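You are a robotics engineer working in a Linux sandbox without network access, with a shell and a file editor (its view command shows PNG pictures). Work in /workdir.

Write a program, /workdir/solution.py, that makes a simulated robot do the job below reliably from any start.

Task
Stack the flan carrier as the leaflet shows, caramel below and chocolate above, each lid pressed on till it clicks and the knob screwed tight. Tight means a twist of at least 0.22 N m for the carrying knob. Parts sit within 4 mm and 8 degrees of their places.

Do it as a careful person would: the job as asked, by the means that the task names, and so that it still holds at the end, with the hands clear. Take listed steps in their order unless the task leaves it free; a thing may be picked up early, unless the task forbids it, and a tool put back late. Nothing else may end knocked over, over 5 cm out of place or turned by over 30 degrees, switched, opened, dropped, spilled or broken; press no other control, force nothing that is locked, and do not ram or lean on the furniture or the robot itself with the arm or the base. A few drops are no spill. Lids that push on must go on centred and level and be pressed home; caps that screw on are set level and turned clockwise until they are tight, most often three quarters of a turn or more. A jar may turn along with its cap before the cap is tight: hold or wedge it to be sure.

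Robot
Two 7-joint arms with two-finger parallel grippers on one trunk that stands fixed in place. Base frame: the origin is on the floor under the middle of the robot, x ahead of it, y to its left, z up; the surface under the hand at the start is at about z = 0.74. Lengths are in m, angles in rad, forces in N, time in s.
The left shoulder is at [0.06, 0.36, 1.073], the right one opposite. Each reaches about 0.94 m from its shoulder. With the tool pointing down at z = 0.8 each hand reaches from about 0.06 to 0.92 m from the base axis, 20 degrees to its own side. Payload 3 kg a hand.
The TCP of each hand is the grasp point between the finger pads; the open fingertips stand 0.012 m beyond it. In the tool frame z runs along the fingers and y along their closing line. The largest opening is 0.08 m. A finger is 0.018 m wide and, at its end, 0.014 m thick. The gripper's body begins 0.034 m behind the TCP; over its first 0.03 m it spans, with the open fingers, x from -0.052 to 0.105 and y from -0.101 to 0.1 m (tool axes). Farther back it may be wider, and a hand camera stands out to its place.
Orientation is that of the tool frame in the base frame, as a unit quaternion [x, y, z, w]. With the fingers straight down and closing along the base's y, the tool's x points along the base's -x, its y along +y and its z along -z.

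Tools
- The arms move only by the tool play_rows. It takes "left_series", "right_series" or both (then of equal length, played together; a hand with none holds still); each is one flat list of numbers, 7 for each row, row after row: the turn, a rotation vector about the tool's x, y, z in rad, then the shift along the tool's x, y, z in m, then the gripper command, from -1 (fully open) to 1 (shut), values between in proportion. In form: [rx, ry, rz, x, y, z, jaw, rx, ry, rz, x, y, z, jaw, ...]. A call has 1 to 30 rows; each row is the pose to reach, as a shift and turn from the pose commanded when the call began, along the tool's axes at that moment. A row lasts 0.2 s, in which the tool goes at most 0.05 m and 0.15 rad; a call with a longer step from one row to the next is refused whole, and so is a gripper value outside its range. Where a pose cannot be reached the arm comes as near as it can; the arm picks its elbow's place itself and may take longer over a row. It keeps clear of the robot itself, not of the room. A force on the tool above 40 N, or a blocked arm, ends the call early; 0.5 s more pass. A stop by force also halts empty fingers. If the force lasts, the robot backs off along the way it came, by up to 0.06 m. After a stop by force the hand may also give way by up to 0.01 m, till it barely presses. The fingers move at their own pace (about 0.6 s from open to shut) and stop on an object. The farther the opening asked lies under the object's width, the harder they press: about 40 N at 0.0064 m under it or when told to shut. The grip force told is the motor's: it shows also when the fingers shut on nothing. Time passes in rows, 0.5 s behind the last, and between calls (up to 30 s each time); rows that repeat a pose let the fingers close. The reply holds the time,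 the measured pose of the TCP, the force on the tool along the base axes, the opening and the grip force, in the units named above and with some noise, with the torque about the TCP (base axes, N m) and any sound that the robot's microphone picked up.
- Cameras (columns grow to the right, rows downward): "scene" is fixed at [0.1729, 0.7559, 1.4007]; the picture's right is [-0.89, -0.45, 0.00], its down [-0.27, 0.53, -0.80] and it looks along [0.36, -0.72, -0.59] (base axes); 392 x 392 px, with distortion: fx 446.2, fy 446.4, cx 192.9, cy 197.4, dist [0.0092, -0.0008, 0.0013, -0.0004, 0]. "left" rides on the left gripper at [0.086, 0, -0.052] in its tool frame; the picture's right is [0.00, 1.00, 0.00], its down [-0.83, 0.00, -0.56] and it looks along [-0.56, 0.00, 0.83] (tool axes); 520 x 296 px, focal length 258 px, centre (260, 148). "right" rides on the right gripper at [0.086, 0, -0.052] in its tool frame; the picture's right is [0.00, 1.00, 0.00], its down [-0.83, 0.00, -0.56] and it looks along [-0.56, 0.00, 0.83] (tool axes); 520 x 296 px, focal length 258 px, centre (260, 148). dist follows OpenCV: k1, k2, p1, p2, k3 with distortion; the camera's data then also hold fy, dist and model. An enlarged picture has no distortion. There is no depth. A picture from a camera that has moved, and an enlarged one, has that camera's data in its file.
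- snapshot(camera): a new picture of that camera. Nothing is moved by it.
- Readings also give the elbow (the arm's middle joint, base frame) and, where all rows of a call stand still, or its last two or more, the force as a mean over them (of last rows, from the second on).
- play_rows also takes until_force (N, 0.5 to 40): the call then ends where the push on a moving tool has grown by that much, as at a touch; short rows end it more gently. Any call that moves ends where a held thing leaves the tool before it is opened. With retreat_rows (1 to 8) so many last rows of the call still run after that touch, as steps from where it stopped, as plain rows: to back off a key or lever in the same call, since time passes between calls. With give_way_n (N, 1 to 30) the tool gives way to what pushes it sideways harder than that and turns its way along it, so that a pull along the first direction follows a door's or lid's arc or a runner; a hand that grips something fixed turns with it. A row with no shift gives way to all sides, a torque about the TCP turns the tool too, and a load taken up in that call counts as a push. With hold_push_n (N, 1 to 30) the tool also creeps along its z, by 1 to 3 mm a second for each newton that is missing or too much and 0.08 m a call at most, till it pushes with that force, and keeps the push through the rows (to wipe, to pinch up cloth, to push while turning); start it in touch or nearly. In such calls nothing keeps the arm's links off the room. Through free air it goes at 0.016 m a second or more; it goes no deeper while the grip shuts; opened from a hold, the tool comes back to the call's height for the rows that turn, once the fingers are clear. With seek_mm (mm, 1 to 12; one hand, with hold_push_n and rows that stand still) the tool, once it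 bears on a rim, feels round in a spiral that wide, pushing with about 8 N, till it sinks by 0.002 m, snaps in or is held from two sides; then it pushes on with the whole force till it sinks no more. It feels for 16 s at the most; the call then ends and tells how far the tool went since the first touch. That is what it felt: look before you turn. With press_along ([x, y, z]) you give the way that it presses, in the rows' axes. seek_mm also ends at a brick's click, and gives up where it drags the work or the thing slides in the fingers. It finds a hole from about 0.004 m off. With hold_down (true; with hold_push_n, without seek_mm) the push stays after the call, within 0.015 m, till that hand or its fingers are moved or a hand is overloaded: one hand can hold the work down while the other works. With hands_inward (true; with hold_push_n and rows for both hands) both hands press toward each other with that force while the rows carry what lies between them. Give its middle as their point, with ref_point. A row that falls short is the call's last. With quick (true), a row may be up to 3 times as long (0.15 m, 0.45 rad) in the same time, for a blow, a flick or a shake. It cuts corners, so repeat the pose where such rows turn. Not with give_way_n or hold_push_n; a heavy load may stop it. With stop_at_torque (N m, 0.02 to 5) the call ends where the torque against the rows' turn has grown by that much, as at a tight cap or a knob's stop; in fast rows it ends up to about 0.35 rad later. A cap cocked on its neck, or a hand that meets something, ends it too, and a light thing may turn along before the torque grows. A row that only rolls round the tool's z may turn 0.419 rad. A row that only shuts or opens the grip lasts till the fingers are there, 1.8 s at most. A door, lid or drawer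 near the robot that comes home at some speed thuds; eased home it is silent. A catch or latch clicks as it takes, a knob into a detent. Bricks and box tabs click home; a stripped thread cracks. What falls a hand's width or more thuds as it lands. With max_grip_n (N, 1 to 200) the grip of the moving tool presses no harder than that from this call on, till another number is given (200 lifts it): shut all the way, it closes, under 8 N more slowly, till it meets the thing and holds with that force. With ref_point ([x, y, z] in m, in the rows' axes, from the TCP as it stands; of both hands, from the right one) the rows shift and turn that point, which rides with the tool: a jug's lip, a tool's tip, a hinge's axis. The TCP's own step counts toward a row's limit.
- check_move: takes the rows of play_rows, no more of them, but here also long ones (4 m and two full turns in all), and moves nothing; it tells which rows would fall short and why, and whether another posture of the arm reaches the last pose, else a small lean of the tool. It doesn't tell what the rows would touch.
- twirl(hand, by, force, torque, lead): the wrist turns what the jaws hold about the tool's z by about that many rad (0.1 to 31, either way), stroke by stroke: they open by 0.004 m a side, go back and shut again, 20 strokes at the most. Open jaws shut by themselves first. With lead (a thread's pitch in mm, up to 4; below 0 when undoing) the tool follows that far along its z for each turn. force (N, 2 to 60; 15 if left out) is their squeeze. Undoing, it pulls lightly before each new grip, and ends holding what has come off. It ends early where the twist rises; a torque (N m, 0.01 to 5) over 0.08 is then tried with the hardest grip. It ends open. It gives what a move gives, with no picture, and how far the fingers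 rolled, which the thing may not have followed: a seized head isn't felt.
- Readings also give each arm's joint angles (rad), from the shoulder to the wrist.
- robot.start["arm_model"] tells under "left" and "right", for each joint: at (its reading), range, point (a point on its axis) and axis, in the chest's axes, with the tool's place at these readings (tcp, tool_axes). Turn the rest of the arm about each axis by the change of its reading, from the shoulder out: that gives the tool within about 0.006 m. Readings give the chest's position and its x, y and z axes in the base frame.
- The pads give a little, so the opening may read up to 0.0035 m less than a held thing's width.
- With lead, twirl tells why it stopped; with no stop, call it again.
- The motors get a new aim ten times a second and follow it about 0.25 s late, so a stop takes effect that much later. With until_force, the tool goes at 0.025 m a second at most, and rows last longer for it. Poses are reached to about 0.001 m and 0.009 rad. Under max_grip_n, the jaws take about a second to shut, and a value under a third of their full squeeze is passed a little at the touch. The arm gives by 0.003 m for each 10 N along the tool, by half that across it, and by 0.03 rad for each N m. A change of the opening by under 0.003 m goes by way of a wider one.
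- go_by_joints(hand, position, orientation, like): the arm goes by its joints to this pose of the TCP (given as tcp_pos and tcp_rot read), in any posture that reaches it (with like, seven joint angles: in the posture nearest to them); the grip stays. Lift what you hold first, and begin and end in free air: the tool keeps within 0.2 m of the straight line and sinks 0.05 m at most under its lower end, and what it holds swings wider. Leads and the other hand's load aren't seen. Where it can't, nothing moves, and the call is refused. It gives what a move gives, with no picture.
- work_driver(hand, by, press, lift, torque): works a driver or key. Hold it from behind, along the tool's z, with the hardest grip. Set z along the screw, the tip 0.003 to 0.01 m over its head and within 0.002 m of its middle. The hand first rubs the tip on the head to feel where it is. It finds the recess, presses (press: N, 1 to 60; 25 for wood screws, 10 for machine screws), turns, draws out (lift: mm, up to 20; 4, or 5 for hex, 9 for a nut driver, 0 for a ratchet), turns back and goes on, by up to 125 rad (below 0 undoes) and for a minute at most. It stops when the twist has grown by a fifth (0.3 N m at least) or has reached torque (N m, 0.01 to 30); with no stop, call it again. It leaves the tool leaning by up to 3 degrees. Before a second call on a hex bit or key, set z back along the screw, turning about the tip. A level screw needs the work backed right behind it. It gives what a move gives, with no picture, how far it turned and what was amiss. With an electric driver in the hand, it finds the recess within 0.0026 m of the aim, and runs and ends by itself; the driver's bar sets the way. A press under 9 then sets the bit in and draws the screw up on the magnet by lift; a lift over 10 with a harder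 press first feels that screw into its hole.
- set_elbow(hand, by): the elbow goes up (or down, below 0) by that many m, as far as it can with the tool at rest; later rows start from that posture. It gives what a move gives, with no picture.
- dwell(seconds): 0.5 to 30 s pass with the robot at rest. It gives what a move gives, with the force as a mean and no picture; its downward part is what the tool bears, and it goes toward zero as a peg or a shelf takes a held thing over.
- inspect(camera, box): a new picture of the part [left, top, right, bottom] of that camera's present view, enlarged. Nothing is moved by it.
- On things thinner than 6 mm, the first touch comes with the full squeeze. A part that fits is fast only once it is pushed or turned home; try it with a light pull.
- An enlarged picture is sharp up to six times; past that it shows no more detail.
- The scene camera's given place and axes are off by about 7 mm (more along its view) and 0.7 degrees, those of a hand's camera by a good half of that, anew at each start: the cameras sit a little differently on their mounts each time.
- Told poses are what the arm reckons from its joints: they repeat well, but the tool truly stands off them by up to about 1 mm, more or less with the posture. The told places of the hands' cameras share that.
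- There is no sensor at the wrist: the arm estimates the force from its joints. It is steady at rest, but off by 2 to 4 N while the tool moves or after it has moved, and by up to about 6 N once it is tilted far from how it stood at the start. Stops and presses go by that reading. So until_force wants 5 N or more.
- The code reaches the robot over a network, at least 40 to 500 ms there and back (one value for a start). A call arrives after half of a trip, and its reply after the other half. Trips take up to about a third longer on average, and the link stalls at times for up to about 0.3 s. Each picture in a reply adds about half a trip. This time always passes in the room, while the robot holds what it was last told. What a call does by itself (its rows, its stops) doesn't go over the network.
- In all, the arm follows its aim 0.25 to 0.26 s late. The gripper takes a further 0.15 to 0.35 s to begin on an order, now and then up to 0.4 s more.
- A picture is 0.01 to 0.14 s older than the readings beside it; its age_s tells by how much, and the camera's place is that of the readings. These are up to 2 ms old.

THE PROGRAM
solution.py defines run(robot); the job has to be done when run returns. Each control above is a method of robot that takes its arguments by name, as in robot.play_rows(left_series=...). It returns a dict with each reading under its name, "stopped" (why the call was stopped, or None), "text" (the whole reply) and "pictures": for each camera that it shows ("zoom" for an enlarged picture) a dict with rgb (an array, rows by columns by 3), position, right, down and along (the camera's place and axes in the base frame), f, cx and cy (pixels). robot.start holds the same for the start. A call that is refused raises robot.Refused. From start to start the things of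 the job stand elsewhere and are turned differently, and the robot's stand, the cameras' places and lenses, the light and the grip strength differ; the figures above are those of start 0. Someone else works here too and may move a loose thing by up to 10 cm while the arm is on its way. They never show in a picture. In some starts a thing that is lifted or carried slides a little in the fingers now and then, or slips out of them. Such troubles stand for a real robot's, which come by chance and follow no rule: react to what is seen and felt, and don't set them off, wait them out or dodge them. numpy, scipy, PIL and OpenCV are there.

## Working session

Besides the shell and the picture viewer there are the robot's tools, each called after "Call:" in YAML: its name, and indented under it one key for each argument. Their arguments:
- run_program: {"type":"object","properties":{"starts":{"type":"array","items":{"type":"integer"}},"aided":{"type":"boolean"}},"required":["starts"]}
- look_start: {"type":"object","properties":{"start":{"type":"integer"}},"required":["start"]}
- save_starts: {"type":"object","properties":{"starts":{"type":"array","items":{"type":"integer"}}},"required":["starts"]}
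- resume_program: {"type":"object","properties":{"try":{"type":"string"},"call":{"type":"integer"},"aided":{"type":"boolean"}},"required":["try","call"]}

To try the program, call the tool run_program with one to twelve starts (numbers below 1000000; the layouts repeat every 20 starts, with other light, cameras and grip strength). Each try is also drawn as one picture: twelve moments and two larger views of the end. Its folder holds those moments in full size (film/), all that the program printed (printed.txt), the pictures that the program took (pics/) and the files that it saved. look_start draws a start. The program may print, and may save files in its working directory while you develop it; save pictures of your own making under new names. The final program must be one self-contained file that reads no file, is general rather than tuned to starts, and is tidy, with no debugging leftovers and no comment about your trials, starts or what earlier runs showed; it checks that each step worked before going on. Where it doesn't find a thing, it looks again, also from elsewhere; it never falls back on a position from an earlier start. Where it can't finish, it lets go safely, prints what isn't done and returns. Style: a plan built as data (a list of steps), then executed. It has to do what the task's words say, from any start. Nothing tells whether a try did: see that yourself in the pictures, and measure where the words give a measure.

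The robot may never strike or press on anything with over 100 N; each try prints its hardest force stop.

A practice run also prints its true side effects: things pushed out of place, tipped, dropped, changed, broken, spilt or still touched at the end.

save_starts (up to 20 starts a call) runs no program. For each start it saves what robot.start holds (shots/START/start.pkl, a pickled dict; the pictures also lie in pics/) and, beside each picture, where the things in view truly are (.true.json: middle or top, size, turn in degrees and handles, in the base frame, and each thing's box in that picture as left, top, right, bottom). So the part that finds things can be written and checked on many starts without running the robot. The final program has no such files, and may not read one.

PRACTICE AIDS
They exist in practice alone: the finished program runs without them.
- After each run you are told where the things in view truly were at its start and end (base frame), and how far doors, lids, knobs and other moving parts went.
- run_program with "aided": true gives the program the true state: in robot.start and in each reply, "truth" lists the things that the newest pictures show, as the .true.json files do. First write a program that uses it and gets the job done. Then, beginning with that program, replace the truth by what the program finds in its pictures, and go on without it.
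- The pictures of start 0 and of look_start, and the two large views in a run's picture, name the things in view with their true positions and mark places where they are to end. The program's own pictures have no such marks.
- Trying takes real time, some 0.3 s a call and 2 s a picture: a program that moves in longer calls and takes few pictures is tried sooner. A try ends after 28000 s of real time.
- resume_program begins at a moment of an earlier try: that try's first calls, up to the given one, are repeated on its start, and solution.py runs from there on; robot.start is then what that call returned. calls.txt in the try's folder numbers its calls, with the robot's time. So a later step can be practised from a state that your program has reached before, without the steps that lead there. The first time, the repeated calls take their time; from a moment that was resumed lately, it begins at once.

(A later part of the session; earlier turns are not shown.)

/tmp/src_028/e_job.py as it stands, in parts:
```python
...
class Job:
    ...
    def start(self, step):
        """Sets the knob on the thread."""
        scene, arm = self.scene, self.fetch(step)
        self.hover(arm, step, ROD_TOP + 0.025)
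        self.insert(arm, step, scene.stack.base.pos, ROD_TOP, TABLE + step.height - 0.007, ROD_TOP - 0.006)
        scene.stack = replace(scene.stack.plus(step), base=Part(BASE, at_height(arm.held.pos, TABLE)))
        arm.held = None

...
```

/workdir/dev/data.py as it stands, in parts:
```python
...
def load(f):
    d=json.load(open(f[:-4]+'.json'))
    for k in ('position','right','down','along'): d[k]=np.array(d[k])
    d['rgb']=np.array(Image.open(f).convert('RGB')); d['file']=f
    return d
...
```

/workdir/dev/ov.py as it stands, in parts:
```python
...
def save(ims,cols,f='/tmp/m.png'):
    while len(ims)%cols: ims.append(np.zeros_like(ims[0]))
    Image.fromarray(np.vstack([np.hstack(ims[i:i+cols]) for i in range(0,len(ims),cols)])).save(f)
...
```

View /workdir/runs/028_start67/film.png

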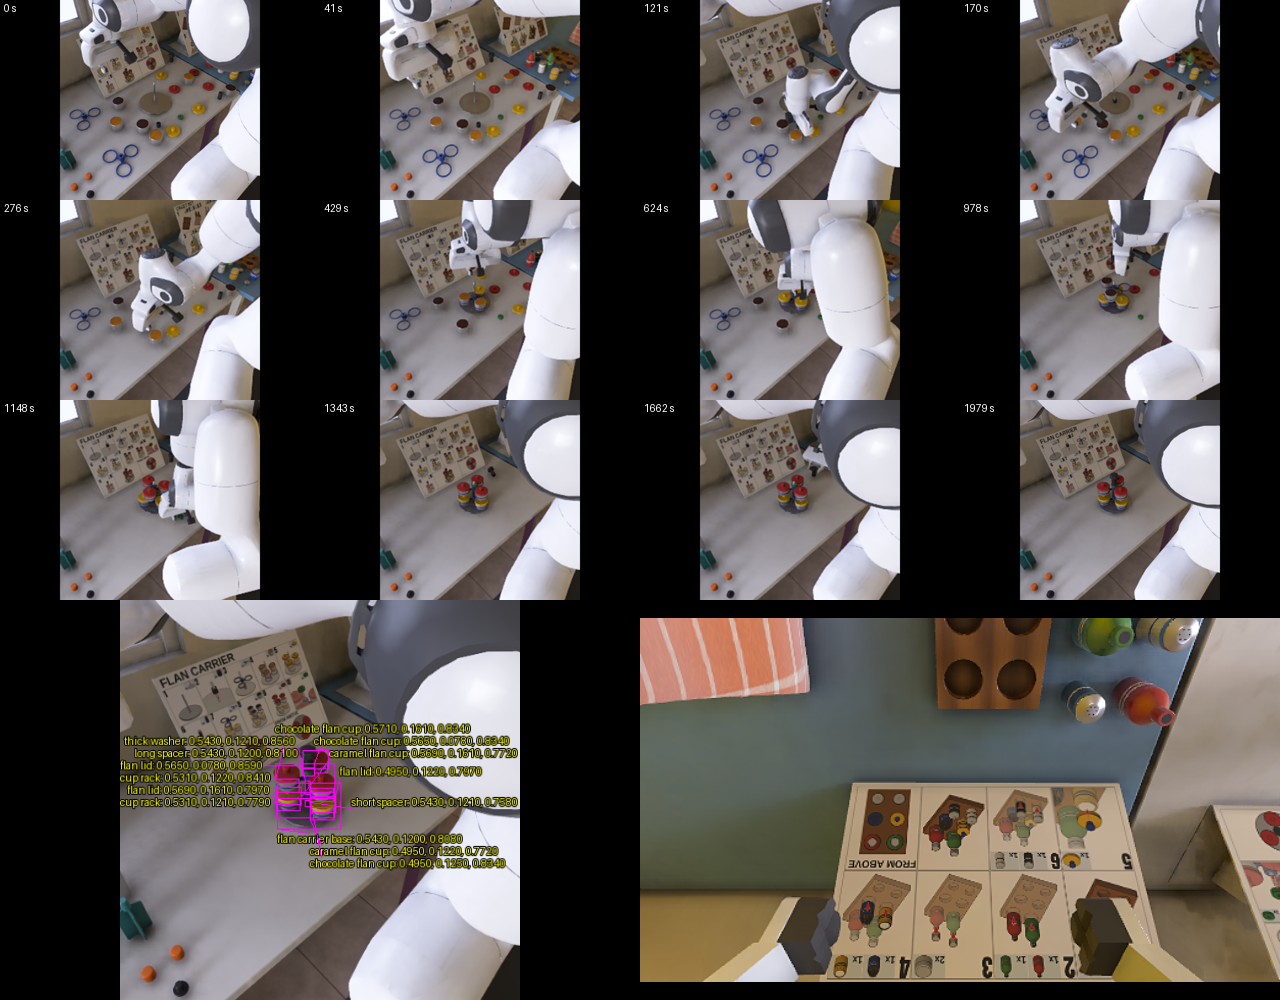

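```bash
cd /workdir; python - <<'EOF'
from PIL import Image
im=Image.open('runs/028_start64/film.png'); print(im.size)
im.crop((0,600,1280,1000)).resize((1920,600),Image.LANCZOS).save('/tmp/m.png')
EOF
awk '{n=substr($1,2)+0; if(n>=480&&n<=690) print}' runs/028_start67/log.txt | grep -v "   new\|   seen\|suspect\|tier \|out of reach" | cut -c1-210 | head -120
```

```text
(1280, 1000)
[484 1167 2615] insert (0, 0) [0.7, 0.1, -0.0] [-1.0, 0.0, -1.9]
[488 1172 2624] == align rack None
[490 1174 2631] lower rack@0.5432,0.1210,0.7680 s0.65 y1.9 d(0.0,0.0,0.0) dy4.2
[490 1174 2631] off -50.4
[497 1192 2702] lower rack@0.5432,0.1214,0.7680 s0.68 y-2.2 d(0.0,0.0,0.0) dy-4.2
[497 1192 2702] off -5.1
[504 1206 2729] lower rack@0.5427,0.1212,0.7680 s0.57 y-1.2 d(0.0,0.0,0.0) dy1.0
[504 1206 2729] off 1.7
[504 1206 2729] == align rack None
[506 1209 2735] lower rack@0.5426,0.1207,0.7680 s0.58 y-1.1 d(0.0,0.0,0.0) dy0.1
[506 1209 2735] off 0.4
[506 1209 2735] == align rack None
[508 1212 2740] lower rack@0.5429,0.1208,0.7680 s0.62 y-1.0 d(0.0,0.0,0.0) dy0.1
[508 1212 2740] off 2.0
[518 1229 2771] lower rack@0.5434,0.1208,0.7680 s0.64 y-0.3 d(0.0,0.0,0.0) dy0.7
[518 1229 2771] off 1.5
[518 1229 2771] == start knob None
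[518 1229 2771] grip right knob@0.7358,-0.1915 s5.15 yaw 44 tilt 0 room 0.012
[520 1235 2778] elbow right [0.496, -0.276, -0.834, 2.142, -0.225, 1.194, -0.236]
[523 1241 2788] hover knob@0.7349,-0.1921 s0.70 d(-0.9,-0.6,0.0)
[525 1247 2795] level knob@0.7350,-0.1918 s0.61 d(0.1,0.3,0.0)
[530 1253 2804] held knob@0.7346,-0.1912 s0.85 d(-0.4,0.6,0.0) [-0.1, 1.5, 50.0] 0.0362
[531 1256 2808]    ! right [0.6793, -0.1032, 0.9699] ['heard: thud', 'stopped in row 10 (right hand): the held thing left the tool; the commanded pose is now the measured one']
[531 1256 2808] SLIP right knob@0.6787,-0.1019,0.9199 s0.85 [0.6793, -0.1032, 0.9699] stopped in row 10 (right hand): the held thing left the tool; the commanded pose is now the measured one
[532 1258 2810] TROUBLE the knob slipped out of the fingers
[532 1258 2810] == start knob None
[532 1258 2810] ASTRAY knob@0.6787,-0.1019,0.9199 s0.85 []
[545 1292 2866] search 4 [0.6787, -0.1019, 0.9199] knob@0.6325,-0.0705,0.7513 s1.00 81
[545 1292 2867] rescue right [0.6599, -0.1067, 0.7588] [127.0, 10.0, 91.0] 0.0044 0.0
[550 1321 2903] rescue grip [0.6599, -0.1063, 0.7586] 0.0365
[556 1336 2932] down knob@0.6308,-0.1002 s100.00
[562 1355 2956] elbow right [0.312, -0.222, -0.674, 2.131, -0.148, 1.192, -0.297]
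[572 1378 3008] search 4 [0.6308, -0.1002, 0.7668] knob@0.6186,-0.0944,0.7513 s1.00 81
[572 1378 3009] rescue right [0.6602, -0.1127, 0.7582] [-24.0, 20.0, -61.0] 0.0072 0.0
[576 1410 3049] rescue grip [0.6605, -0.1124, 0.7586] 0.0365
[582 1425 3072] down knob@0.6342,-0.1010 s100.00
[583 1426 3074] elbow right [1.197, 0.602, -0.754, 2.11, -0.026, 0.29, 1.031]
[589 1442 3095] elbow right [0.44, -0.255, -0.785, 2.136, -0.192, 1.192, -0.255]
[599 1465 3146] search 4 [0.6342, -0.101, 0.7668] knob@0.6148,-0.0928,0.7513 s1.00 81
[599 1465 3147] rescue left [0.6569, -0.1098, 0.7584] [-202.0, 10.0, 91.0] 0.0089 0.0
[605 1506 3197] rescue grip [0.6564, -0.1102, 0.7581] 0.0365
[609 1517 3224]    ! left [0.6391, -0.1061, 0.7948] ['the left forearm leant on something, up to 45 N', 'hardest press of base, trunk or arm so far: 44 N', 'stopped in row 5 (left hand): the arm was blocked (fo
[610 1518 3227]    ! left [0.6396, -0.1064, 0.7959] ['the left forearm leant on something, up to 18 N', 'hardest press of base, trunk or arm so far: 44 N']
[611 1520 3230]    ! left [0.6397, -0.1056, 0.8775] ['the left forearm leant on something, up to 12 N', 'hardest press of base, trunk or arm so far: 44 N']
[611 1520 3230] down knob@0.6315,-0.1025 s100.00
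[612 1522 3232]    ! left [0.6398, -0.1055, 0.8798] ['hardest press of base, trunk or arm so far: 44 N']
[612 1522 3232] elbow left [1.555, 1.295, -1.101, 1.897, -0.124, -0.562, -1.881]
[614 1527 3240]    ! left [0.5757, 0.1075, 1.0204] ['hardest press of base, trunk or arm so far: 44 N']
[616 1533 3248]    ! left [0.5316, 0.4679, 1.0999] ['hardest press of base, trunk or arm so far: 44 N']
[617 1536 3251]    ! left [0.52, 0.5596, 1.1205] ['hardest press of base, trunk or arm so far: 44 N']
[618 1537 3253]    ! right [0.5203, -0.5614, 1.1222] ['hardest press of base, trunk or arm so far: 44 N']
[618 1537 3253] elbow right [0.794, -0.398, -1.077, 2.115, -0.368, 1.244, -0.12]
[620 1543 3259]    ! right [0.5755, -0.1268, 1.0396] ['hardest press of base, trunk or arm so far: 44 N']
[622 1547 3266]    ! right [0.6358, -0.1619, 1.0402] ['hardest press of base, trunk or arm so far: 44 N']
[624 1551 3271]    ! right [0.6873, -0.1188, 1.0398] ['hardest press of base, trunk or arm so far: 44 N']
[626 1557 3280]    ! right [0.6092, -0.0762, 1.04] ['hardest press of base, trunk or arm so far: 44 N']
[627 1560 3283]    ! right [0.5899, -0.0589, 1.0398] ['hardest press of base, trunk or arm so far: 44 N']
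[628 1560 3295] search 4 [0.6315, -0.1025, 0.7668] knob@0.6151,-0.0997,0.7576 s1.00 90
[628 1560 3295] rescue right [0.6582, -0.1158, 0.7575] [-20.0, 20.0, -70.0] 0.009 0.0
[629 1575 3308]    ! right [0.6587, -0.1175, 0.8811] ['hardest press of base, trunk or arm so far: 44 N']
[630 1581 3314]    ! right [0.6586, -0.1163, 0.7619] ['hardest press of base, trunk or arm so far: 44 N']
[631 1582 3316]    ! right [0.6577, -0.1155, 0.7573] ['hardest press of base, trunk or arm so far: 44 N']
[632 1584 3318]    ! right [0.6577, -0.1156, 0.7572] ['hardest press of base, trunk or arm so far: 44 N']
[632 1584 3318] rescue grip [0.6577, -0.1156, 0.7572] 0.0365
[633 1587 3321]    ! right [0.655, -0.1116, 0.8818] ['hardest press of base, trunk or arm so far: 44 N', 'stopped in row 8 (right hand): the held thing left the tool; the commanded pose is now the measured one'
[633 1587 3321] SLIP right knob@0.6142,-0.0960,0.8693 s1.00 [0.655, -0.1116, 0.8818] stopped in row 8 (right hand): the held thing left the tool; the commanded pose is now the measured one
[634 1588 3323]    ! right [0.6559, -0.1132, 0.881] ['hardest press of base, trunk or arm so far: 44 N']
[634 1588 3323] TROUBLE the knob slipped out of the fingers
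[634 1588 3323] == start knob None
[634 1588 3323] ASTRAY knob@0.6142,-0.0960,0.8693 s1.00 []
[635 1593 3327]    ! right [0.5183, -0.5596, 1.1199] ['hardest press of base, trunk or arm so far: 44 N']
[636 1597 3331]    ! left [0.5082, 0.1229, 1.0194] ['hardest press of base, trunk or arm so far: 44 N']
[638 1601 3337]    ! left [0.5207, 0.5597, 1.1226] ['hardest press of base, trunk or arm so far: 44 N']
[639 1603 3338]    ! right [0.5183, -0.5594, 1.1198] ['hardest press of base, trunk or arm so far: 44 N']
[639 1603 3338] elbow right [0.489, -0.271, -0.831, 2.138, -0.211, 1.196, -0.243]
[641 1608 3344]    ! right [0.5593, -0.1219, 1.0402] ['hardest press of base, trunk or arm so far: 44 N']
[643 1612 3349]    ! right [0.6202, -0.1551, 1.04] ['hardest press of base, trunk or arm so far: 44 N']
[645 1617 3355]    ! right [0.6701, -0.1112, 1.0399] ['hardest press of base, trunk or arm so far: 44 N']
[647 1623 3364]    ! right [0.5916, -0.0691, 1.04] ['hardest press of base, trunk or arm so far: 44 N']
[648 1626 3366]    ! right [0.5715, -0.0538, 1.0404] ['hardest press of base, trunk or arm so far: 44 N']
[649 1626 3381] search 4 [0.6142, -0.096, 0.8693] knob@0.6923,-0.1276,0.7512 s1.00 80
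[649 1626 3382] rescue right [0.6496, -0.1128, 0.7596] [-19.0, -20.0, 60.0] 0.0187 0.0
[650 1644 3399]    ! right [0.65, -0.114, 0.8796] ['hardest press of base, trunk or arm so far: 44 N']
[651 1649 3405]    ! right [0.6496, -0.1127, 0.7593] ['hardest press of base, trunk or arm so far: 44 N']
[652 1650 3407]    ! right [0.6496, -0.1126, 0.7595] ['hardest press of base, trunk or arm so far: 44 N']
[653 1652 3409]    ! right [0.6497, -0.113, 0.7594] ['hardest press of base, trunk or arm so far: 44 N']
[653 1652 3409] rescue grip [0.6497, -0.113, 0.7594] 0.0365
[654 1657 3418]    ! right [0.6198, -0.0948, 0.8804] ['hardest press of base, trunk or arm so far: 44 N']
[656 1662 3429]    ! right [0.6204, -0.096, 0.7929] ['hardest press of base, trunk or arm so far: 44 N']
[657 1665 3433]    ! right [0.6202, -0.0957, 0.7851] ['hardest press of base, trunk or arm so far: 44 N']
[658 1667 3436]    ! right [0.6203, -0.0957, 0.785] ['hardest press of base, trunk or arm so far: 44 N']
[659 1668 3439]    ! right [0.6202, -0.0955, 0.8799] ['hardest press of base, trunk or arm so far: 44 N']
[659 1668 3439] down knob@0.6205,-0.0959 s100.00
[660 1673 3443]    ! right [0.5208, -0.5607, 1.1196] ['hardest press of base, trunk or arm so far: 44 N']
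[661 1677 3447]    ! left [0.5084, 0.1209, 1.02] ['hardest press of base, trunk or arm so far: 44 N']
[663 1682 3455]    ! left [0.5206, 0.5596, 1.1219] ['hardest press of base, trunk or arm so far: 44 N']
[664 1686 3460]    ! right [0.5665, -0.1209, 1.04] ['hardest press of base, trunk or arm so far: 44 N']
[666 1690 3466]    ! right [0.6263, -0.1552, 1.0392] ['hardest press of base, trunk or arm so far: 44 N']
[668 1694 3472]    ! right [0.6761, -0.1118, 1.0403] ['hardest press of base, trunk or arm so far: 44 N']
[670 1700 3480]    ! right [0.5981, -0.068, 1.0401] ['hardest press of base, trunk or arm so far: 44 N']
[671 1703 3486]    ! right [0.578, -0.0544, 1.0405] ['hardest press of base, trunk or arm so far: 44 N']
[672 1703 3515] search 4 [0.6205, -0.0959, 0.7668] knob@0.5978,0.0635,0.7525 s1.00 83
[672 1703 3515] TROUBLE no hand can get at the fallen knob
[672 1703 3515] == start knob None
[672 1703 3516] grip right knob@0.6219,-0.0936 s3.79 yaw 25 tilt 0 room 0.049
[673 1736 3547]    ! right [0.6219, -0.0941, 0.88] ['hardest press of base, trunk or arm so far: 44 N']
[674 1736 3549] hover knob@0.6215,-0.0938 s0.77 d(-0.4,-0.2,0.0)
[675 1742 3555]    ! right [0.6225, -0.0944, 0.789] ['hardest press of base, trunk or arm so far: 44 N']
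[676 1742 3556] level knob@0.6216,-0.0941 s0.76 d(0.1,-0.2,0.0)
[677 1743 3557]    ! right [0.6213, -0.0937, 0.7889] ['hardest press of base, trunk or arm so far: 44 N']
[678 1744 3558]    ! right [0.6214, -0.0934, 0.79] ['hardest press of base, trunk or arm so far: 44 N']
[679 1746 3560]    ! right [0.6216, -0.0939, 0.7898] ['hardest press of base, trunk or arm so far: 44 N']
[680 1748 3563]    ! right [0.6215, -0.0938, 0.7897] ['hardest press of base, trunk or arm so far: 44 N']
[681 1748 3564] held knob@0.6214,-0.0930 s0.90 d(-0.2,1.0,0.0) [-0.1, 1.3, 49.8] 0.0362
[682 1752 3569]    ! right [0.5429, 0.1208, 0.9512] ['hardest press of base, trunk or arm so far: 44 N']
[683 1752 3571] load knob@0.5427,0.1219,0.9013 s0.69 d(0.0,0.0,-0.0) was 0.90 0.0362
[684 1754 3575]    ! right [0.543, 0.1208, 0.9316] ['hardest press of base, trunk or arm so far: 44 N']
[685 1756 3577]    ! right [0.5431, 0.1208, 0.9318] ['hardest press of base, trunk or arm so far: 44 N']
[686 1758 3582]    ! right [0.5438, 0.1209, 0.917] ['hardest press of base, trunk or arm so far: 44 N']
[687 1760 3586]    ! right [0.5438, 0.1209, 0.917] ['hardest press of base, trunk or arm so far: 44 N']
```

View /tmp/m.png

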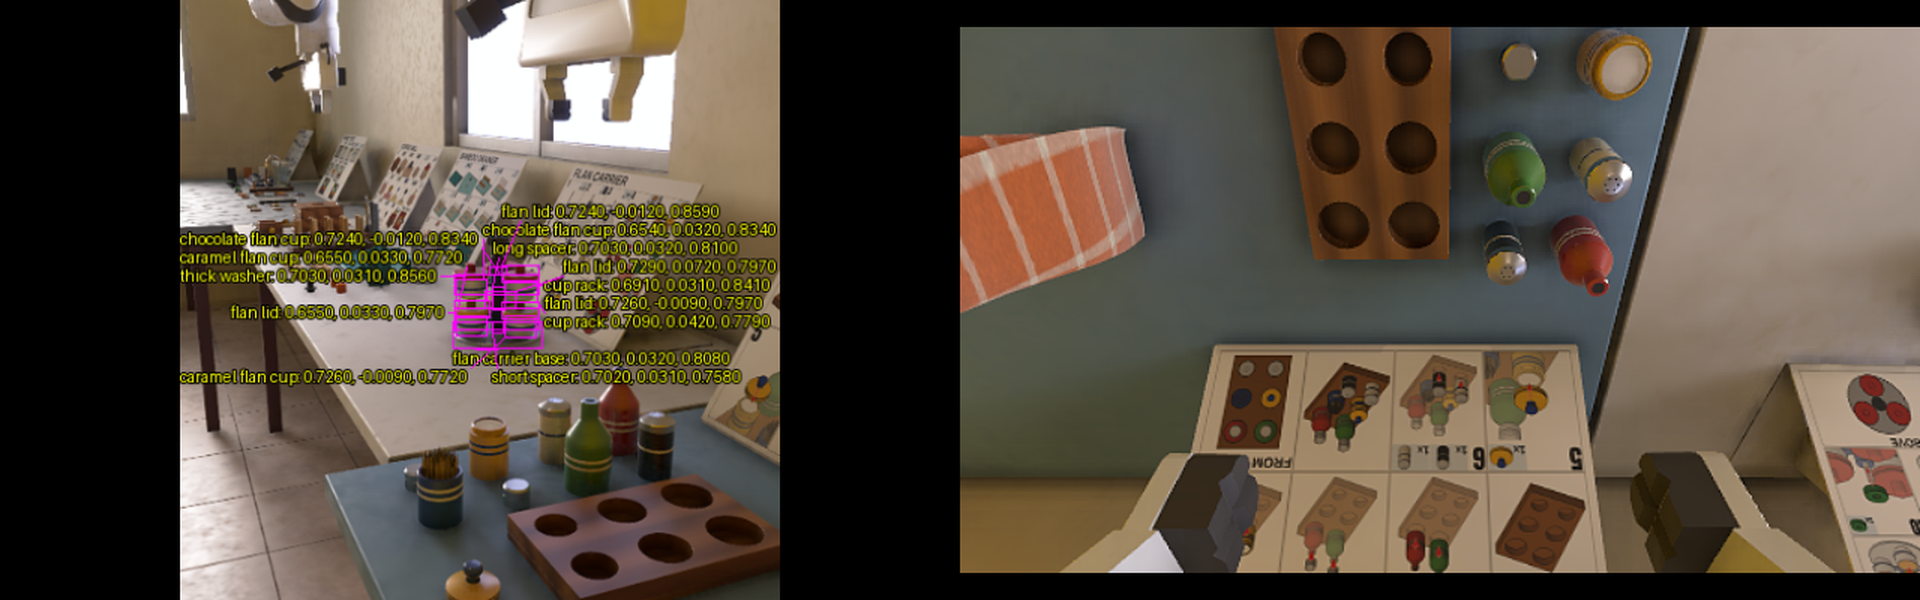

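```bash
cd /workdir; cat runs/028_start*/log.txt | grep "   ! " | sed -E "s/.*\] \['/'/; s/, 'hardest press[^']*'//; s/row [0-9]+/row N/g; s/[0-9]+\.[0-9]+/X/g" | cut -c1-150 | sort | uniq -c | sort -rn | head -30
grep -h "leant" runs/028_start67/log.txt | head -1 | cut -c1-500
echo; for s in 60 61 62 63 64 65 66 67 68 69 70 71; do echo "$s: $(grep -E '\] off' runs/028_start$s/log.txt | awk '{printf "%s ",$5}') | probes: $(grep -E '\] insert' runs/028_start$s/log.txt | grep -vc '(0, 0)') hovers: $(grep -c '\] load' runs/028_start$s/log.txt) search: $(grep -c '\] search' runs/028_start$s/log.txt) down: $(grep -c '\] down' runs/028_start$s/log.txt) $(grep -cE 'blocked \[|\] width|touched above|fell short' runs/028_start$s/log.txt)"; done
```

```text
     78 'hardest press of base, trunk or arm so far: 44 N']
     72 'heard: snap']
     30 'right hand out of reach, approached as far as the arm can: row N']
     29 'left hand out of reach, approached as far as the arm can: row N']
     12 'fingers rolled: X', 'strokes: 6']
     10 'fingers rolled: X', 'strokes: 7']
      6 'fingers rolled: X', 'strokes: 4', 'stopped: the twist at the wrist rose to the torque asked for']
      5 'fingers rolled: X', 'strokes: 3', 'stopped: the twist at the wrist rose to the torque asked for']
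      2 'heard: thud']
      2 'hardest press of base, trunk or arm so far: 44 N', 'fingers rolled: X', 'strokes: 6']
      1 'the left forearm leant on something, up to 45 N', 'stopped in row N (left hand): the arm was blocked (forearm on something outside); the commanded po
      1 'the left forearm leant on something, up to 18 N']
      1 'the left forearm leant on something, up to 12 N']
      1 'stopped in row N (left hand): the held thing left the tool; the commanded pose is now the measured one']
      1 'heard: thud', 'stopped in row N (right hand): the held thing left the tool; the commanded pose is now the measured one']
      1 'heard: thud', 'stopped in row N (left hand): the held thing left the tool; the commanded pose is now the measured one']
      1 'hardest press of base, trunk or arm so far: 44 N', 'stopped in row N (right hand): the held thing left the tool; the commanded pose is now the measur
      1 'hardest press of base, trunk or arm so far: 44 N', 'fingers rolled: X', 'strokes: 4', 'stopped: the twist at the wrist rose to the torque asked for']
[609 1517 3224]    ! left [0.6391, -0.1061, 0.7948] ['the left forearm leant on something, up to 45 N', 'hardest press of base, trunk or arm so far: 44 N', 'stopped in row 5 (left hand): the arm was blocked (forearm on something outside); the commanded pose is now the measured one']

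60: 6.7 2.3 1.1 -4.7 0.6 1.1 -0.0  | probes: 3 hovers: 21 search: 0 down: 0 0
61: 7.1 1.6 7.2 3.5 2.1 0.0 -2.5 -3.3 -2.4 2.1 0.2 -1.0  | probes: 1 hovers: 19 search: 1 down: 0 1
62: 6.6 -0.6 10.0 -0.2 -6.6 -5.1 -3.0 -0.0 -0.7  | probes: 0 hovers: 19 search: 1 down: 2 0
63: -44.9 -0.9 -5.5 -3.7 -1.1 0.4 -1.4  | probes: 0 hovers: 19 search: 0 down: 1 0
64: 7.5 1.0 4.4 3.0 1.4 -10.0 1.3 -0.9  | probes: 0 hovers: 18 search: 0 down: 2 0
65: -3.7 -1.6 -9.8 -0.5 -4.9 -0.8 -2.1 1.0  | probes: 0 hovers: 19 search: 0 down: 3 0
66: 6.9 0.7 -7.2 -6.2 -3.8 -3.5 0.6 3.4 0.3 -1.7  | probes: 0 hovers: 23 search: 1 down: 1 1
67: 15.7 4.1 1.7 -50.4 -5.1 1.7 0.4 2.0 1.5  | probes: 0 hovers: 29 search: 8 down: 4 0
68: -8.7 -4.7 -2.8 -0.6 -54.2 -6.6 -0.1 9.3 2.7 0.2 0.4  | probes: 4 hovers: 26 search: 0 down: 2 0
69: -6.9 -1.6 3.7 1.0 -3.9 0.8 -0.4  | probes: 1 hovers: 19 search: 0 down: 1 0
70: 7.0 2.8 2.1 1.7 -8.0 -0.6 7.9 5.0 2.9 2.9 0.7 -2.4 -1.4  | probes: 2 hovers: 20 search: 0 down: 2 0
71: -6.8 -1.0 0.4 -1.9 0.1  | probes: 0 hovers: 18 search: 0 down: 1 0
```

```bash
cd /workdir; f(){ awk -v a=$2 -v b=$3 '{n=substr($1,2)+0; if(n>=a&&n<=b) print}' runs/028_start$1/log.txt | grep -v "   new\|   seen\|suspect\|out of reach\|hardest" | cut -c1-170; }; grep -n TROUBLE runs/028_start6[2578]/log.txt | cut -c1-120; n=$(grep "would not go in" runs/028_start68/log.txt | sed -E 's/\[([0-9]+).*/\1/'); f 68 $((n-22)) $((n+14)); echo; n=$(grep "could not be measured" runs/028_start67/log.txt | sed -E 's/\[([0-9]+).*/\1/'); f 67 $((n-42)) $((n+30))
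```

```text
runs/028_start62/log.txt:64:[132 288 474] TROUBLE the caramel cup slipped out of the fingers
runs/028_start62/log.txt:233:[341 719 1156] TROUBLE the chocolate cup slid in the fingers
runs/028_start62/log.txt:355:[510 1210 2092] TROUBLE the knob did not get tight
runs/028_start65/log.txt:169:[271 575 915] TROUBLE the chocolate cup slid in the fingers
runs/028_start67/log.txt:26:[73 170 316] TROUBLE the rack slipped out of the fingers
runs/028_start67/log.txt:262:[387 927 2054] TROUBLE the place could not be measured
runs/028_start67/log.txt:376:[532 1258 2810] TROUBLE the knob slipped out of the fingers
runs/028_start67/log.txt:441:[634 1588 3323] TROUBLE the knob slipped out of the fingers
runs/028_start67/log.txt:483:[672 1703 3515] TROUBLE no hand can get at the fallen knob
runs/028_start68/log.txt:202:[351 713 1241] TROUBLE the chocolate cup would not go in
[333 691 1152] insert (0, 0) [-0.5, -0.1, 22.0] [-2.2, 1.0, 1.7]
[335 692 1161] load chocolate cup@0.4838,0.1988,0.8433 s0.87 d(0.0,0.0,-0.3) was 0.81 0.053
[340 700 1204] insert (-0.0015, 0) [-0.5, 0.3, 24.6] [-0.5, 0.8, 1.8]
[342 701 1211] load chocolate cup@0.4830,0.1993,0.8424 s0.81 d(0.0,0.0,-0.1) was 0.87 0.053
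[349 712 1236] insert (0.0015, 0) [1.1, -1.0, 24.4] [-0.8, -0.7, 3.1]
[351 713 1241] load chocolate cup@0.4847,0.1976,0.8427 s0.81 d(0.0,0.0,0.0) was 0.81 0.053
[351 713 1241] TROUBLE the chocolate cup would not go in
[351 713 1241] == seat chocolate cup 2
[353 716 1247] load chocolate cup@0.4846,0.1994,0.8993 s0.81 d(0.0,0.0,-0.0) was 0.81 0.053
[353 716 1247] tier 1 rack@0.5306,0.2001,0.8300 s0.92 y32.9 d(-1.5,1.2,0.0) dy33.2 base@0.5314,0.1993 s0.76 d(-0.7,0.5,0.0)
[355 719 1255] load chocolate cup@0.4906,0.1731,0.8994 s0.81 d(0.0,0.0,0.3) was 0.81 0.053
[355 719 1255] tier 1 rack@0.5307,0.2002,0.8300 s0.93 y32.9 d(-0.7,0.9,0.0) dy0.0 base@0.5315,0.1992 s0.75 d(0.1,-0.2,0.0)
[360 731 1284] insert (0, 0) [-0.3, -0.5, 4.6] [-2.8, -2.2, 1.9]
[363 735 1293] tier 1 rack@0.5310,0.2004,0.8300 s0.90 y35.6 d(-0.5,1.2,0.0) dy2.7 base@0.5313,0.1986 s0.68 d(-0.2,-0.6,0.0)
[363 735 1293] == press red lid 0
[363 735 1294] grip right red lid@0.4112,-0.0241 s10.57 yaw 44 tilt 0 room 0.050

[349 787 1418] held chocolate cup@0.3334,-0.2024 s1.00 d(0.8,0.4,0.0) [-1.1, 1.7, 36.8] 0.0533
[350 790 1421] elbow left [0.319, 0.501, 0.895, 1.871, -0.463, 0.995, 0.298]
[353 796 1433] load chocolate cup@0.4943,0.1331,0.8992 s1.00 d(0.0,0.0,0.1) was 1.00 0.0533
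[353 796 1434] tier 1 rack@0.5403,0.1217,0.8300 s0.96 y-15.1 d(-0.1,0.5,0.0) dy-0.5 base@0.5392,0.1217 s0.60 d(-1.2,0.5,0.0)
[358 808 1455] insert (0, 0) [0.3, -0.4, 4.7] [-0.8, 1.6, 0.4]
[361 812 1477] tier 1 rack@0.5392,0.1217,0.8300 s0.91 y12.2 d(0.1,0.1,0.0) dy27.3 base@0.5404,0.1217 s0.62 d(1.2,0.0,0.0)
[361 812 1477] == seat chocolate cup 2
[361 812 1477] grip left chocolate cup@0.6412,0.2619 s16.42 yaw 5 tilt 0 room 0.029
[363 816 1499] hover chocolate cup@0.6408,0.2620 s1.00 d(-0.4,0.1,0.0)
[365 822 1529] level chocolate cup@0.6393,0.2619 s0.91 d(-1.5,-0.1,0.0)
[370 828 1568] held chocolate cup@0.6393,0.2633 s1.00 d(-0.0,1.3,0.0) [-0.1, 1.3, 36.8] 0.0533
[372 832 1593] load chocolate cup@0.5720,0.0858,0.8987 s1.00 d(0.0,0.0,-0.0) was 1.00 0.0533
[372 832 1593] tier 1 rack@0.5417,0.1213,0.8300 s0.81 y30.5 d(1.3,-0.4,0.0) dy18.3 base@0.5403,0.1210 s0.73 d(-0.1,-0.7,0.0)
[374 835 1614] load chocolate cup@0.5820,0.0973,0.8991 s1.00 d(0.0,0.0,0.1) was 1.00 0.0533
[374 835 1615] tier 1 rack@0.5423,0.1210,0.8300 s0.91 y-20.8 d(2.0,0.0,0.0) dy68.6 base@0.5410,0.1207 s0.63 d(0.7,-0.3,0.0)
[377 844 1658] load chocolate cup@0.5788,0.1509,0.8989 s0.94 d(0.0,0.0,0.1) was 1.00 0.0533
[377 844 1658] tier 1 rack@0.5420,0.1222,0.8300 s0.89 y-47.1 d(0.9,1.6,0.0) dy-26.2 base@0.5409,0.1216 s0.73 d(-0.2,1.0,0.0)
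[380 858 1735] load chocolate cup@0.5873,0.1319,0.8985 s1.00 d(0.0,0.0,-0.2) was 0.94 0.0533
[380 858 1736] tier 1 rack@0.5423,0.1222,0.8300 s0.90 y49.1 d(1.4,0.5,0.0) dy96.2 base@0.5422,0.1223 s0.74 d(1.3,0.7,0.0)
[383 877 1820] load chocolate cup@0.5260,0.1671,0.8990 s1.00 d(0.0,0.0,-0.1) was 1.00 0.0533
[383 877 1821] tier 1 rack@0.5426,0.1233,0.8300 s0.91 y-49.0 d(0.4,1.1,0.0) dy22.0 base@0.5426,0.1225 s0.74 d(0.3,0.2,0.0)
[386 901 1938] load chocolate cup@0.5111,0.1586,0.8994 s1.00 d(0.0,0.0,0.1) was 1.00 0.0533
[386 901 1938] tier 1 rack@0.5409,0.1220,0.8300 s0.98 y-54.3 d(-1.7,-0.5,0.0) dy114.7 base@0.5420,0.1218 s0.68 d(-0.6,-0.7,0.0)
[387 927 2054] TROUBLE the place could not be measured
[387 927 2054] == seat chocolate cup 2
[389 930 2071] load chocolate cup@0.5216,0.0782,0.8994 s1.00 d(0.0,0.0,0.0) was 1.00 0.0533
[389 930 2071] tier 1 rack@0.5426,0.1225,0.8300 s0.93 y16.2 d(0.6,0.7,0.0) dy-169.6 base@0.5425,0.1208 s0.67 d(0.6,-1.0,0.0)
[391 933 2086] load chocolate cup@0.5541,0.1677,0.8986 s1.00 d(0.0,0.0,0.0) was 1.00 0.0533
[391 933 2086] tier 1 rack@0.5424,0.1222,0.8300 s0.90 y46.8 d(-0.2,1.4,0.0) dy30.6 base@0.5427,0.1217 s0.65 d(0.1,0.9,0.0)
[394 944 2132] load chocolate cup@0.5282,0.1674,0.8988 s1.00 d(0.0,0.0,-0.2) was 1.00 0.0533
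[394 944 2132] tier 1 rack@0.5427,0.1236,0.8300 s0.93 y34.6 d(-0.0,1.9,0.0) dy-12.1 base@0.5440,0.1220 s0.82 d(1.4,0.3,0.0)
[397 958 2192] load chocolate cup@0.5391,0.1698,0.8989 s1.00 d(0.0,0.0,0.0) was 1.00 0.0533
[397 958 2193] tier 1 rack@0.5441,0.1224,0.8300 s0.80 y-46.3 d(0.1,0.5,0.0) dy159.1 base@0.5428,0.1219 s0.80 d(-1.3,-0.1,0.0)
[400 978 2260] load chocolate cup@0.5296,0.0762,0.8993 s1.00 d(0.0,0.0,0.1) was 1.00 0.0533
[400 978 2261] tier 1 rack@0.5424,0.1224,0.8300 s0.95 y-59.2 d(-0.3,0.5,0.0) dy-12.9 base@0.5419,0.1209 s0.77 d(-0.9,-1.0,0.0)
[403 1002 2289] load chocolate cup@0.5190,0.0791,0.8992 s1.00 d(0.0,0.0,-0.0) was 1.00 0.0533
[403 1002 2290] tier 1 rack@0.5425,0.1225,0.8300 s0.97 y-59.2 d(0.6,1.6,0.0) dy-0.0 base@0.5427,0.1209 s0.67 d(0.8,0.0,0.0)
[406 1011 2310] insert (0, 0) [0.8, -0.3, 3.1] [-0.4, -0.2, 0.2]
[409 1015 2321] tier 1 rack@0.5431,0.1210,0.8300 s0.83 y-58.7 d(0.4,0.1,0.0) dy0.5 base@0.5435,0.1219 s0.66 d(0.8,1.0,0.0)
[409 1015 2321] == press red lid 0
[409 1015 2321] grip right red lid@0.4353,-0.1651 s13.05 yaw 27 tilt 0 room 0.041
[411 1022 2329] elbow right [0.407, -0.237, -0.757, 2.131, -0.178, 1.194, -0.272]
[414 1027 2337] hover red lid@0.4363,-0.1650 s1.00 d(1.0,0.1,0.0)
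[417 1035 2349] level red lid@0.4364,-0.1643 s0.82 d(0.1,0.7,0.0)
```

```bash
cd /workdir; cat > dev/fk.py <<'EOF'
import pickle,numpy as np
from scipy.spatial.transform import Rotation as R
st=pickle.load(open('/workdir/shots/7/start.pkl','rb'))
def fk(side,q):
    m=st['arm_model'][side]; J=m['joints'] if 'joints' in m else m
    T=np.eye(4); pts=[]
    for j,a in zip(J,q):
        pts.append((T@np.r_[j['point'],1])[:3])
        M=np.eye(4); M[:3,:3]=R.from_rotvec(np.array(j['axis'])*(a-j['at'])).as_matrix(); M[:3,3]=j['point']-M[:3,:3]@j['point']; T=T@M
    pts.append((T@np.r_[m['tcp'],1])[:3])
    return np.array(pts)+st['chest position']
if __name__=='__main__':
    print(st['arm_model']['left'])
    print(fk('left',[1.555, 1.295, -1.101, 1.897, -0.124, -0.562, -1.881]).round(3))
    print(fk('left',st['left_joint angles']).round(3), st['left_elbow'])
EOF
python dev/fk.py; awk '$1>=600&&$1<=612' runs/028_start67/calls.txt | cut -c1-200
```

```text
{'at': [0.07418, -0.3934, 0.10577, 2.44817, 0.0459, 1.08472, 0.15062], 'range': [[-2.86234, 2.86234], [-1.72788, 1.72788], [-2.86234, 2.86234], [0.10472, 3.03687], [-2.86234, 2.86234], [-0.57596, 3.12414], [-3.64774, 2.07694]], 'point': [[0.06, 0.36, 0.0], [0.06, 0.36, 0.0], [-0.0608, 0.369, 0.2919], [0.0141, 0.3547, 0.3233], [0.3874, 0.2942, 0.217], [0.3874, 0.2942, 0.217], [0.4744, 0.281, 0.1101]], 'axis': [[0.0, 0.0, -1.0], [0.0741, 0.9973, 0.0], [0.3822, -0.0284, -0.9236], [0.171, 0.9844, 0.0405], [-0.8744, 0.1327, 0.4666], [0.15, 0.9887, -0.0001], [-0.0005, 0.0001, 1.0]], 'slides': [False, False, False, False, False, False, False], 'tcp': [0.4745, 0.281, 0.0101], 'tool_axes': [[-1.0, 0.0, -0.0005], [0.0, 1.0, -0.0001], [0.0005, -0.0001, -1.0]]}
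600 1487.8 s play_rows
601 1494.0 s play_rows
602 1496.6 s play_rows
603 1502.4 s play_rows
604 1503.6 s play_rows
605 1505.7 s play_rows
606 1510.0 s play_rows
607 1510.3 s snapshot
608 1515.3 s play_rows
609 1517.0 s play_rows
610 1518.4 s play_rows
611 1520.3 s play_rows
612 1521.5 s play_rowsTraceback (most recent call last):
  File "/workdir/dev/fk.py", line 14, in <module>
    print(fk('left',[1.555, 1.295, -1.101, 1.897, -0.124, -0.562, -1.881]).round(3))
          ~~^^^^^^^^^^^^^^^^^^^^^^^^^^^^^^^^^^^^^^^^^^^^^^^^^^^^^^^^^^^^^^
  File "/workdir/dev/fk.py", line 8, in fk
    pts.append((T@np.r_[j['point'],1])[:3])
                        ~^^^^^^^^^
TypeError: string indices must be integers, not 'str'
```

```bash
cd /workdir; cat > dev/fk.py <<'EOF'
import pickle,numpy as np
from scipy.spatial.transform import Rotation as R
st=pickle.load(open('/workdir/shots/7/start.pkl','rb'))
def fk(side,q):
    m=st['arm_model'][side]
    T=np.eye(4); pts=[]
    for point,axis,at,a in zip(np.array(m['point']),np.array(m['axis']),m['at'],q):
        pts.append((T@np.r_[point,1])[:3])
        M=np.eye(4); M[:3,:3]=R.from_rotvec(axis*(a-at)).as_matrix(); M[:3,3]=point-M[:3,:3]@point; T=T@M
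    pts.append((T@np.r_[m['tcp'],1])[:3])
    return np.array(pts)+st['chest position']
if __name__=='__main__':
    print(fk('left',[1.555, 1.295, -1.101, 1.897, -0.124, -0.562, -1.881]).round(3))
    print(fk('left',st['left_joint angles']).round(3), st['left_elbow'],st['left_tcp_pos'],st['chest position'])
EOF
python dev/fk.py
```

```text
[[ 0.06   0.36   1.073]
 [ 0.06   0.36   1.073]
 [ 0.065  0.056  1.159]
 [ 0.138  0.047  1.123]
 [ 0.486  0.047  0.941]
 [ 0.486  0.047  0.941]
 [ 0.555 -0.071  0.921]
 [ 0.639 -0.105  0.879]]
[[ 0.06   0.36   1.073]
 [ 0.06   0.36   1.073]
 [-0.061  0.369  1.365]
 [ 0.014  0.355  1.396]
 [ 0.387  0.294  1.29 ]
 [ 0.387  0.294  1.29 ]
 [ 0.474  0.281  1.183]
 [ 0.474  0.282  1.083]] [0.0141, 0.3551, 1.396] [0.4747, 0.2812, 1.083] [-0.0001, -0.0001, 1.0731]
```

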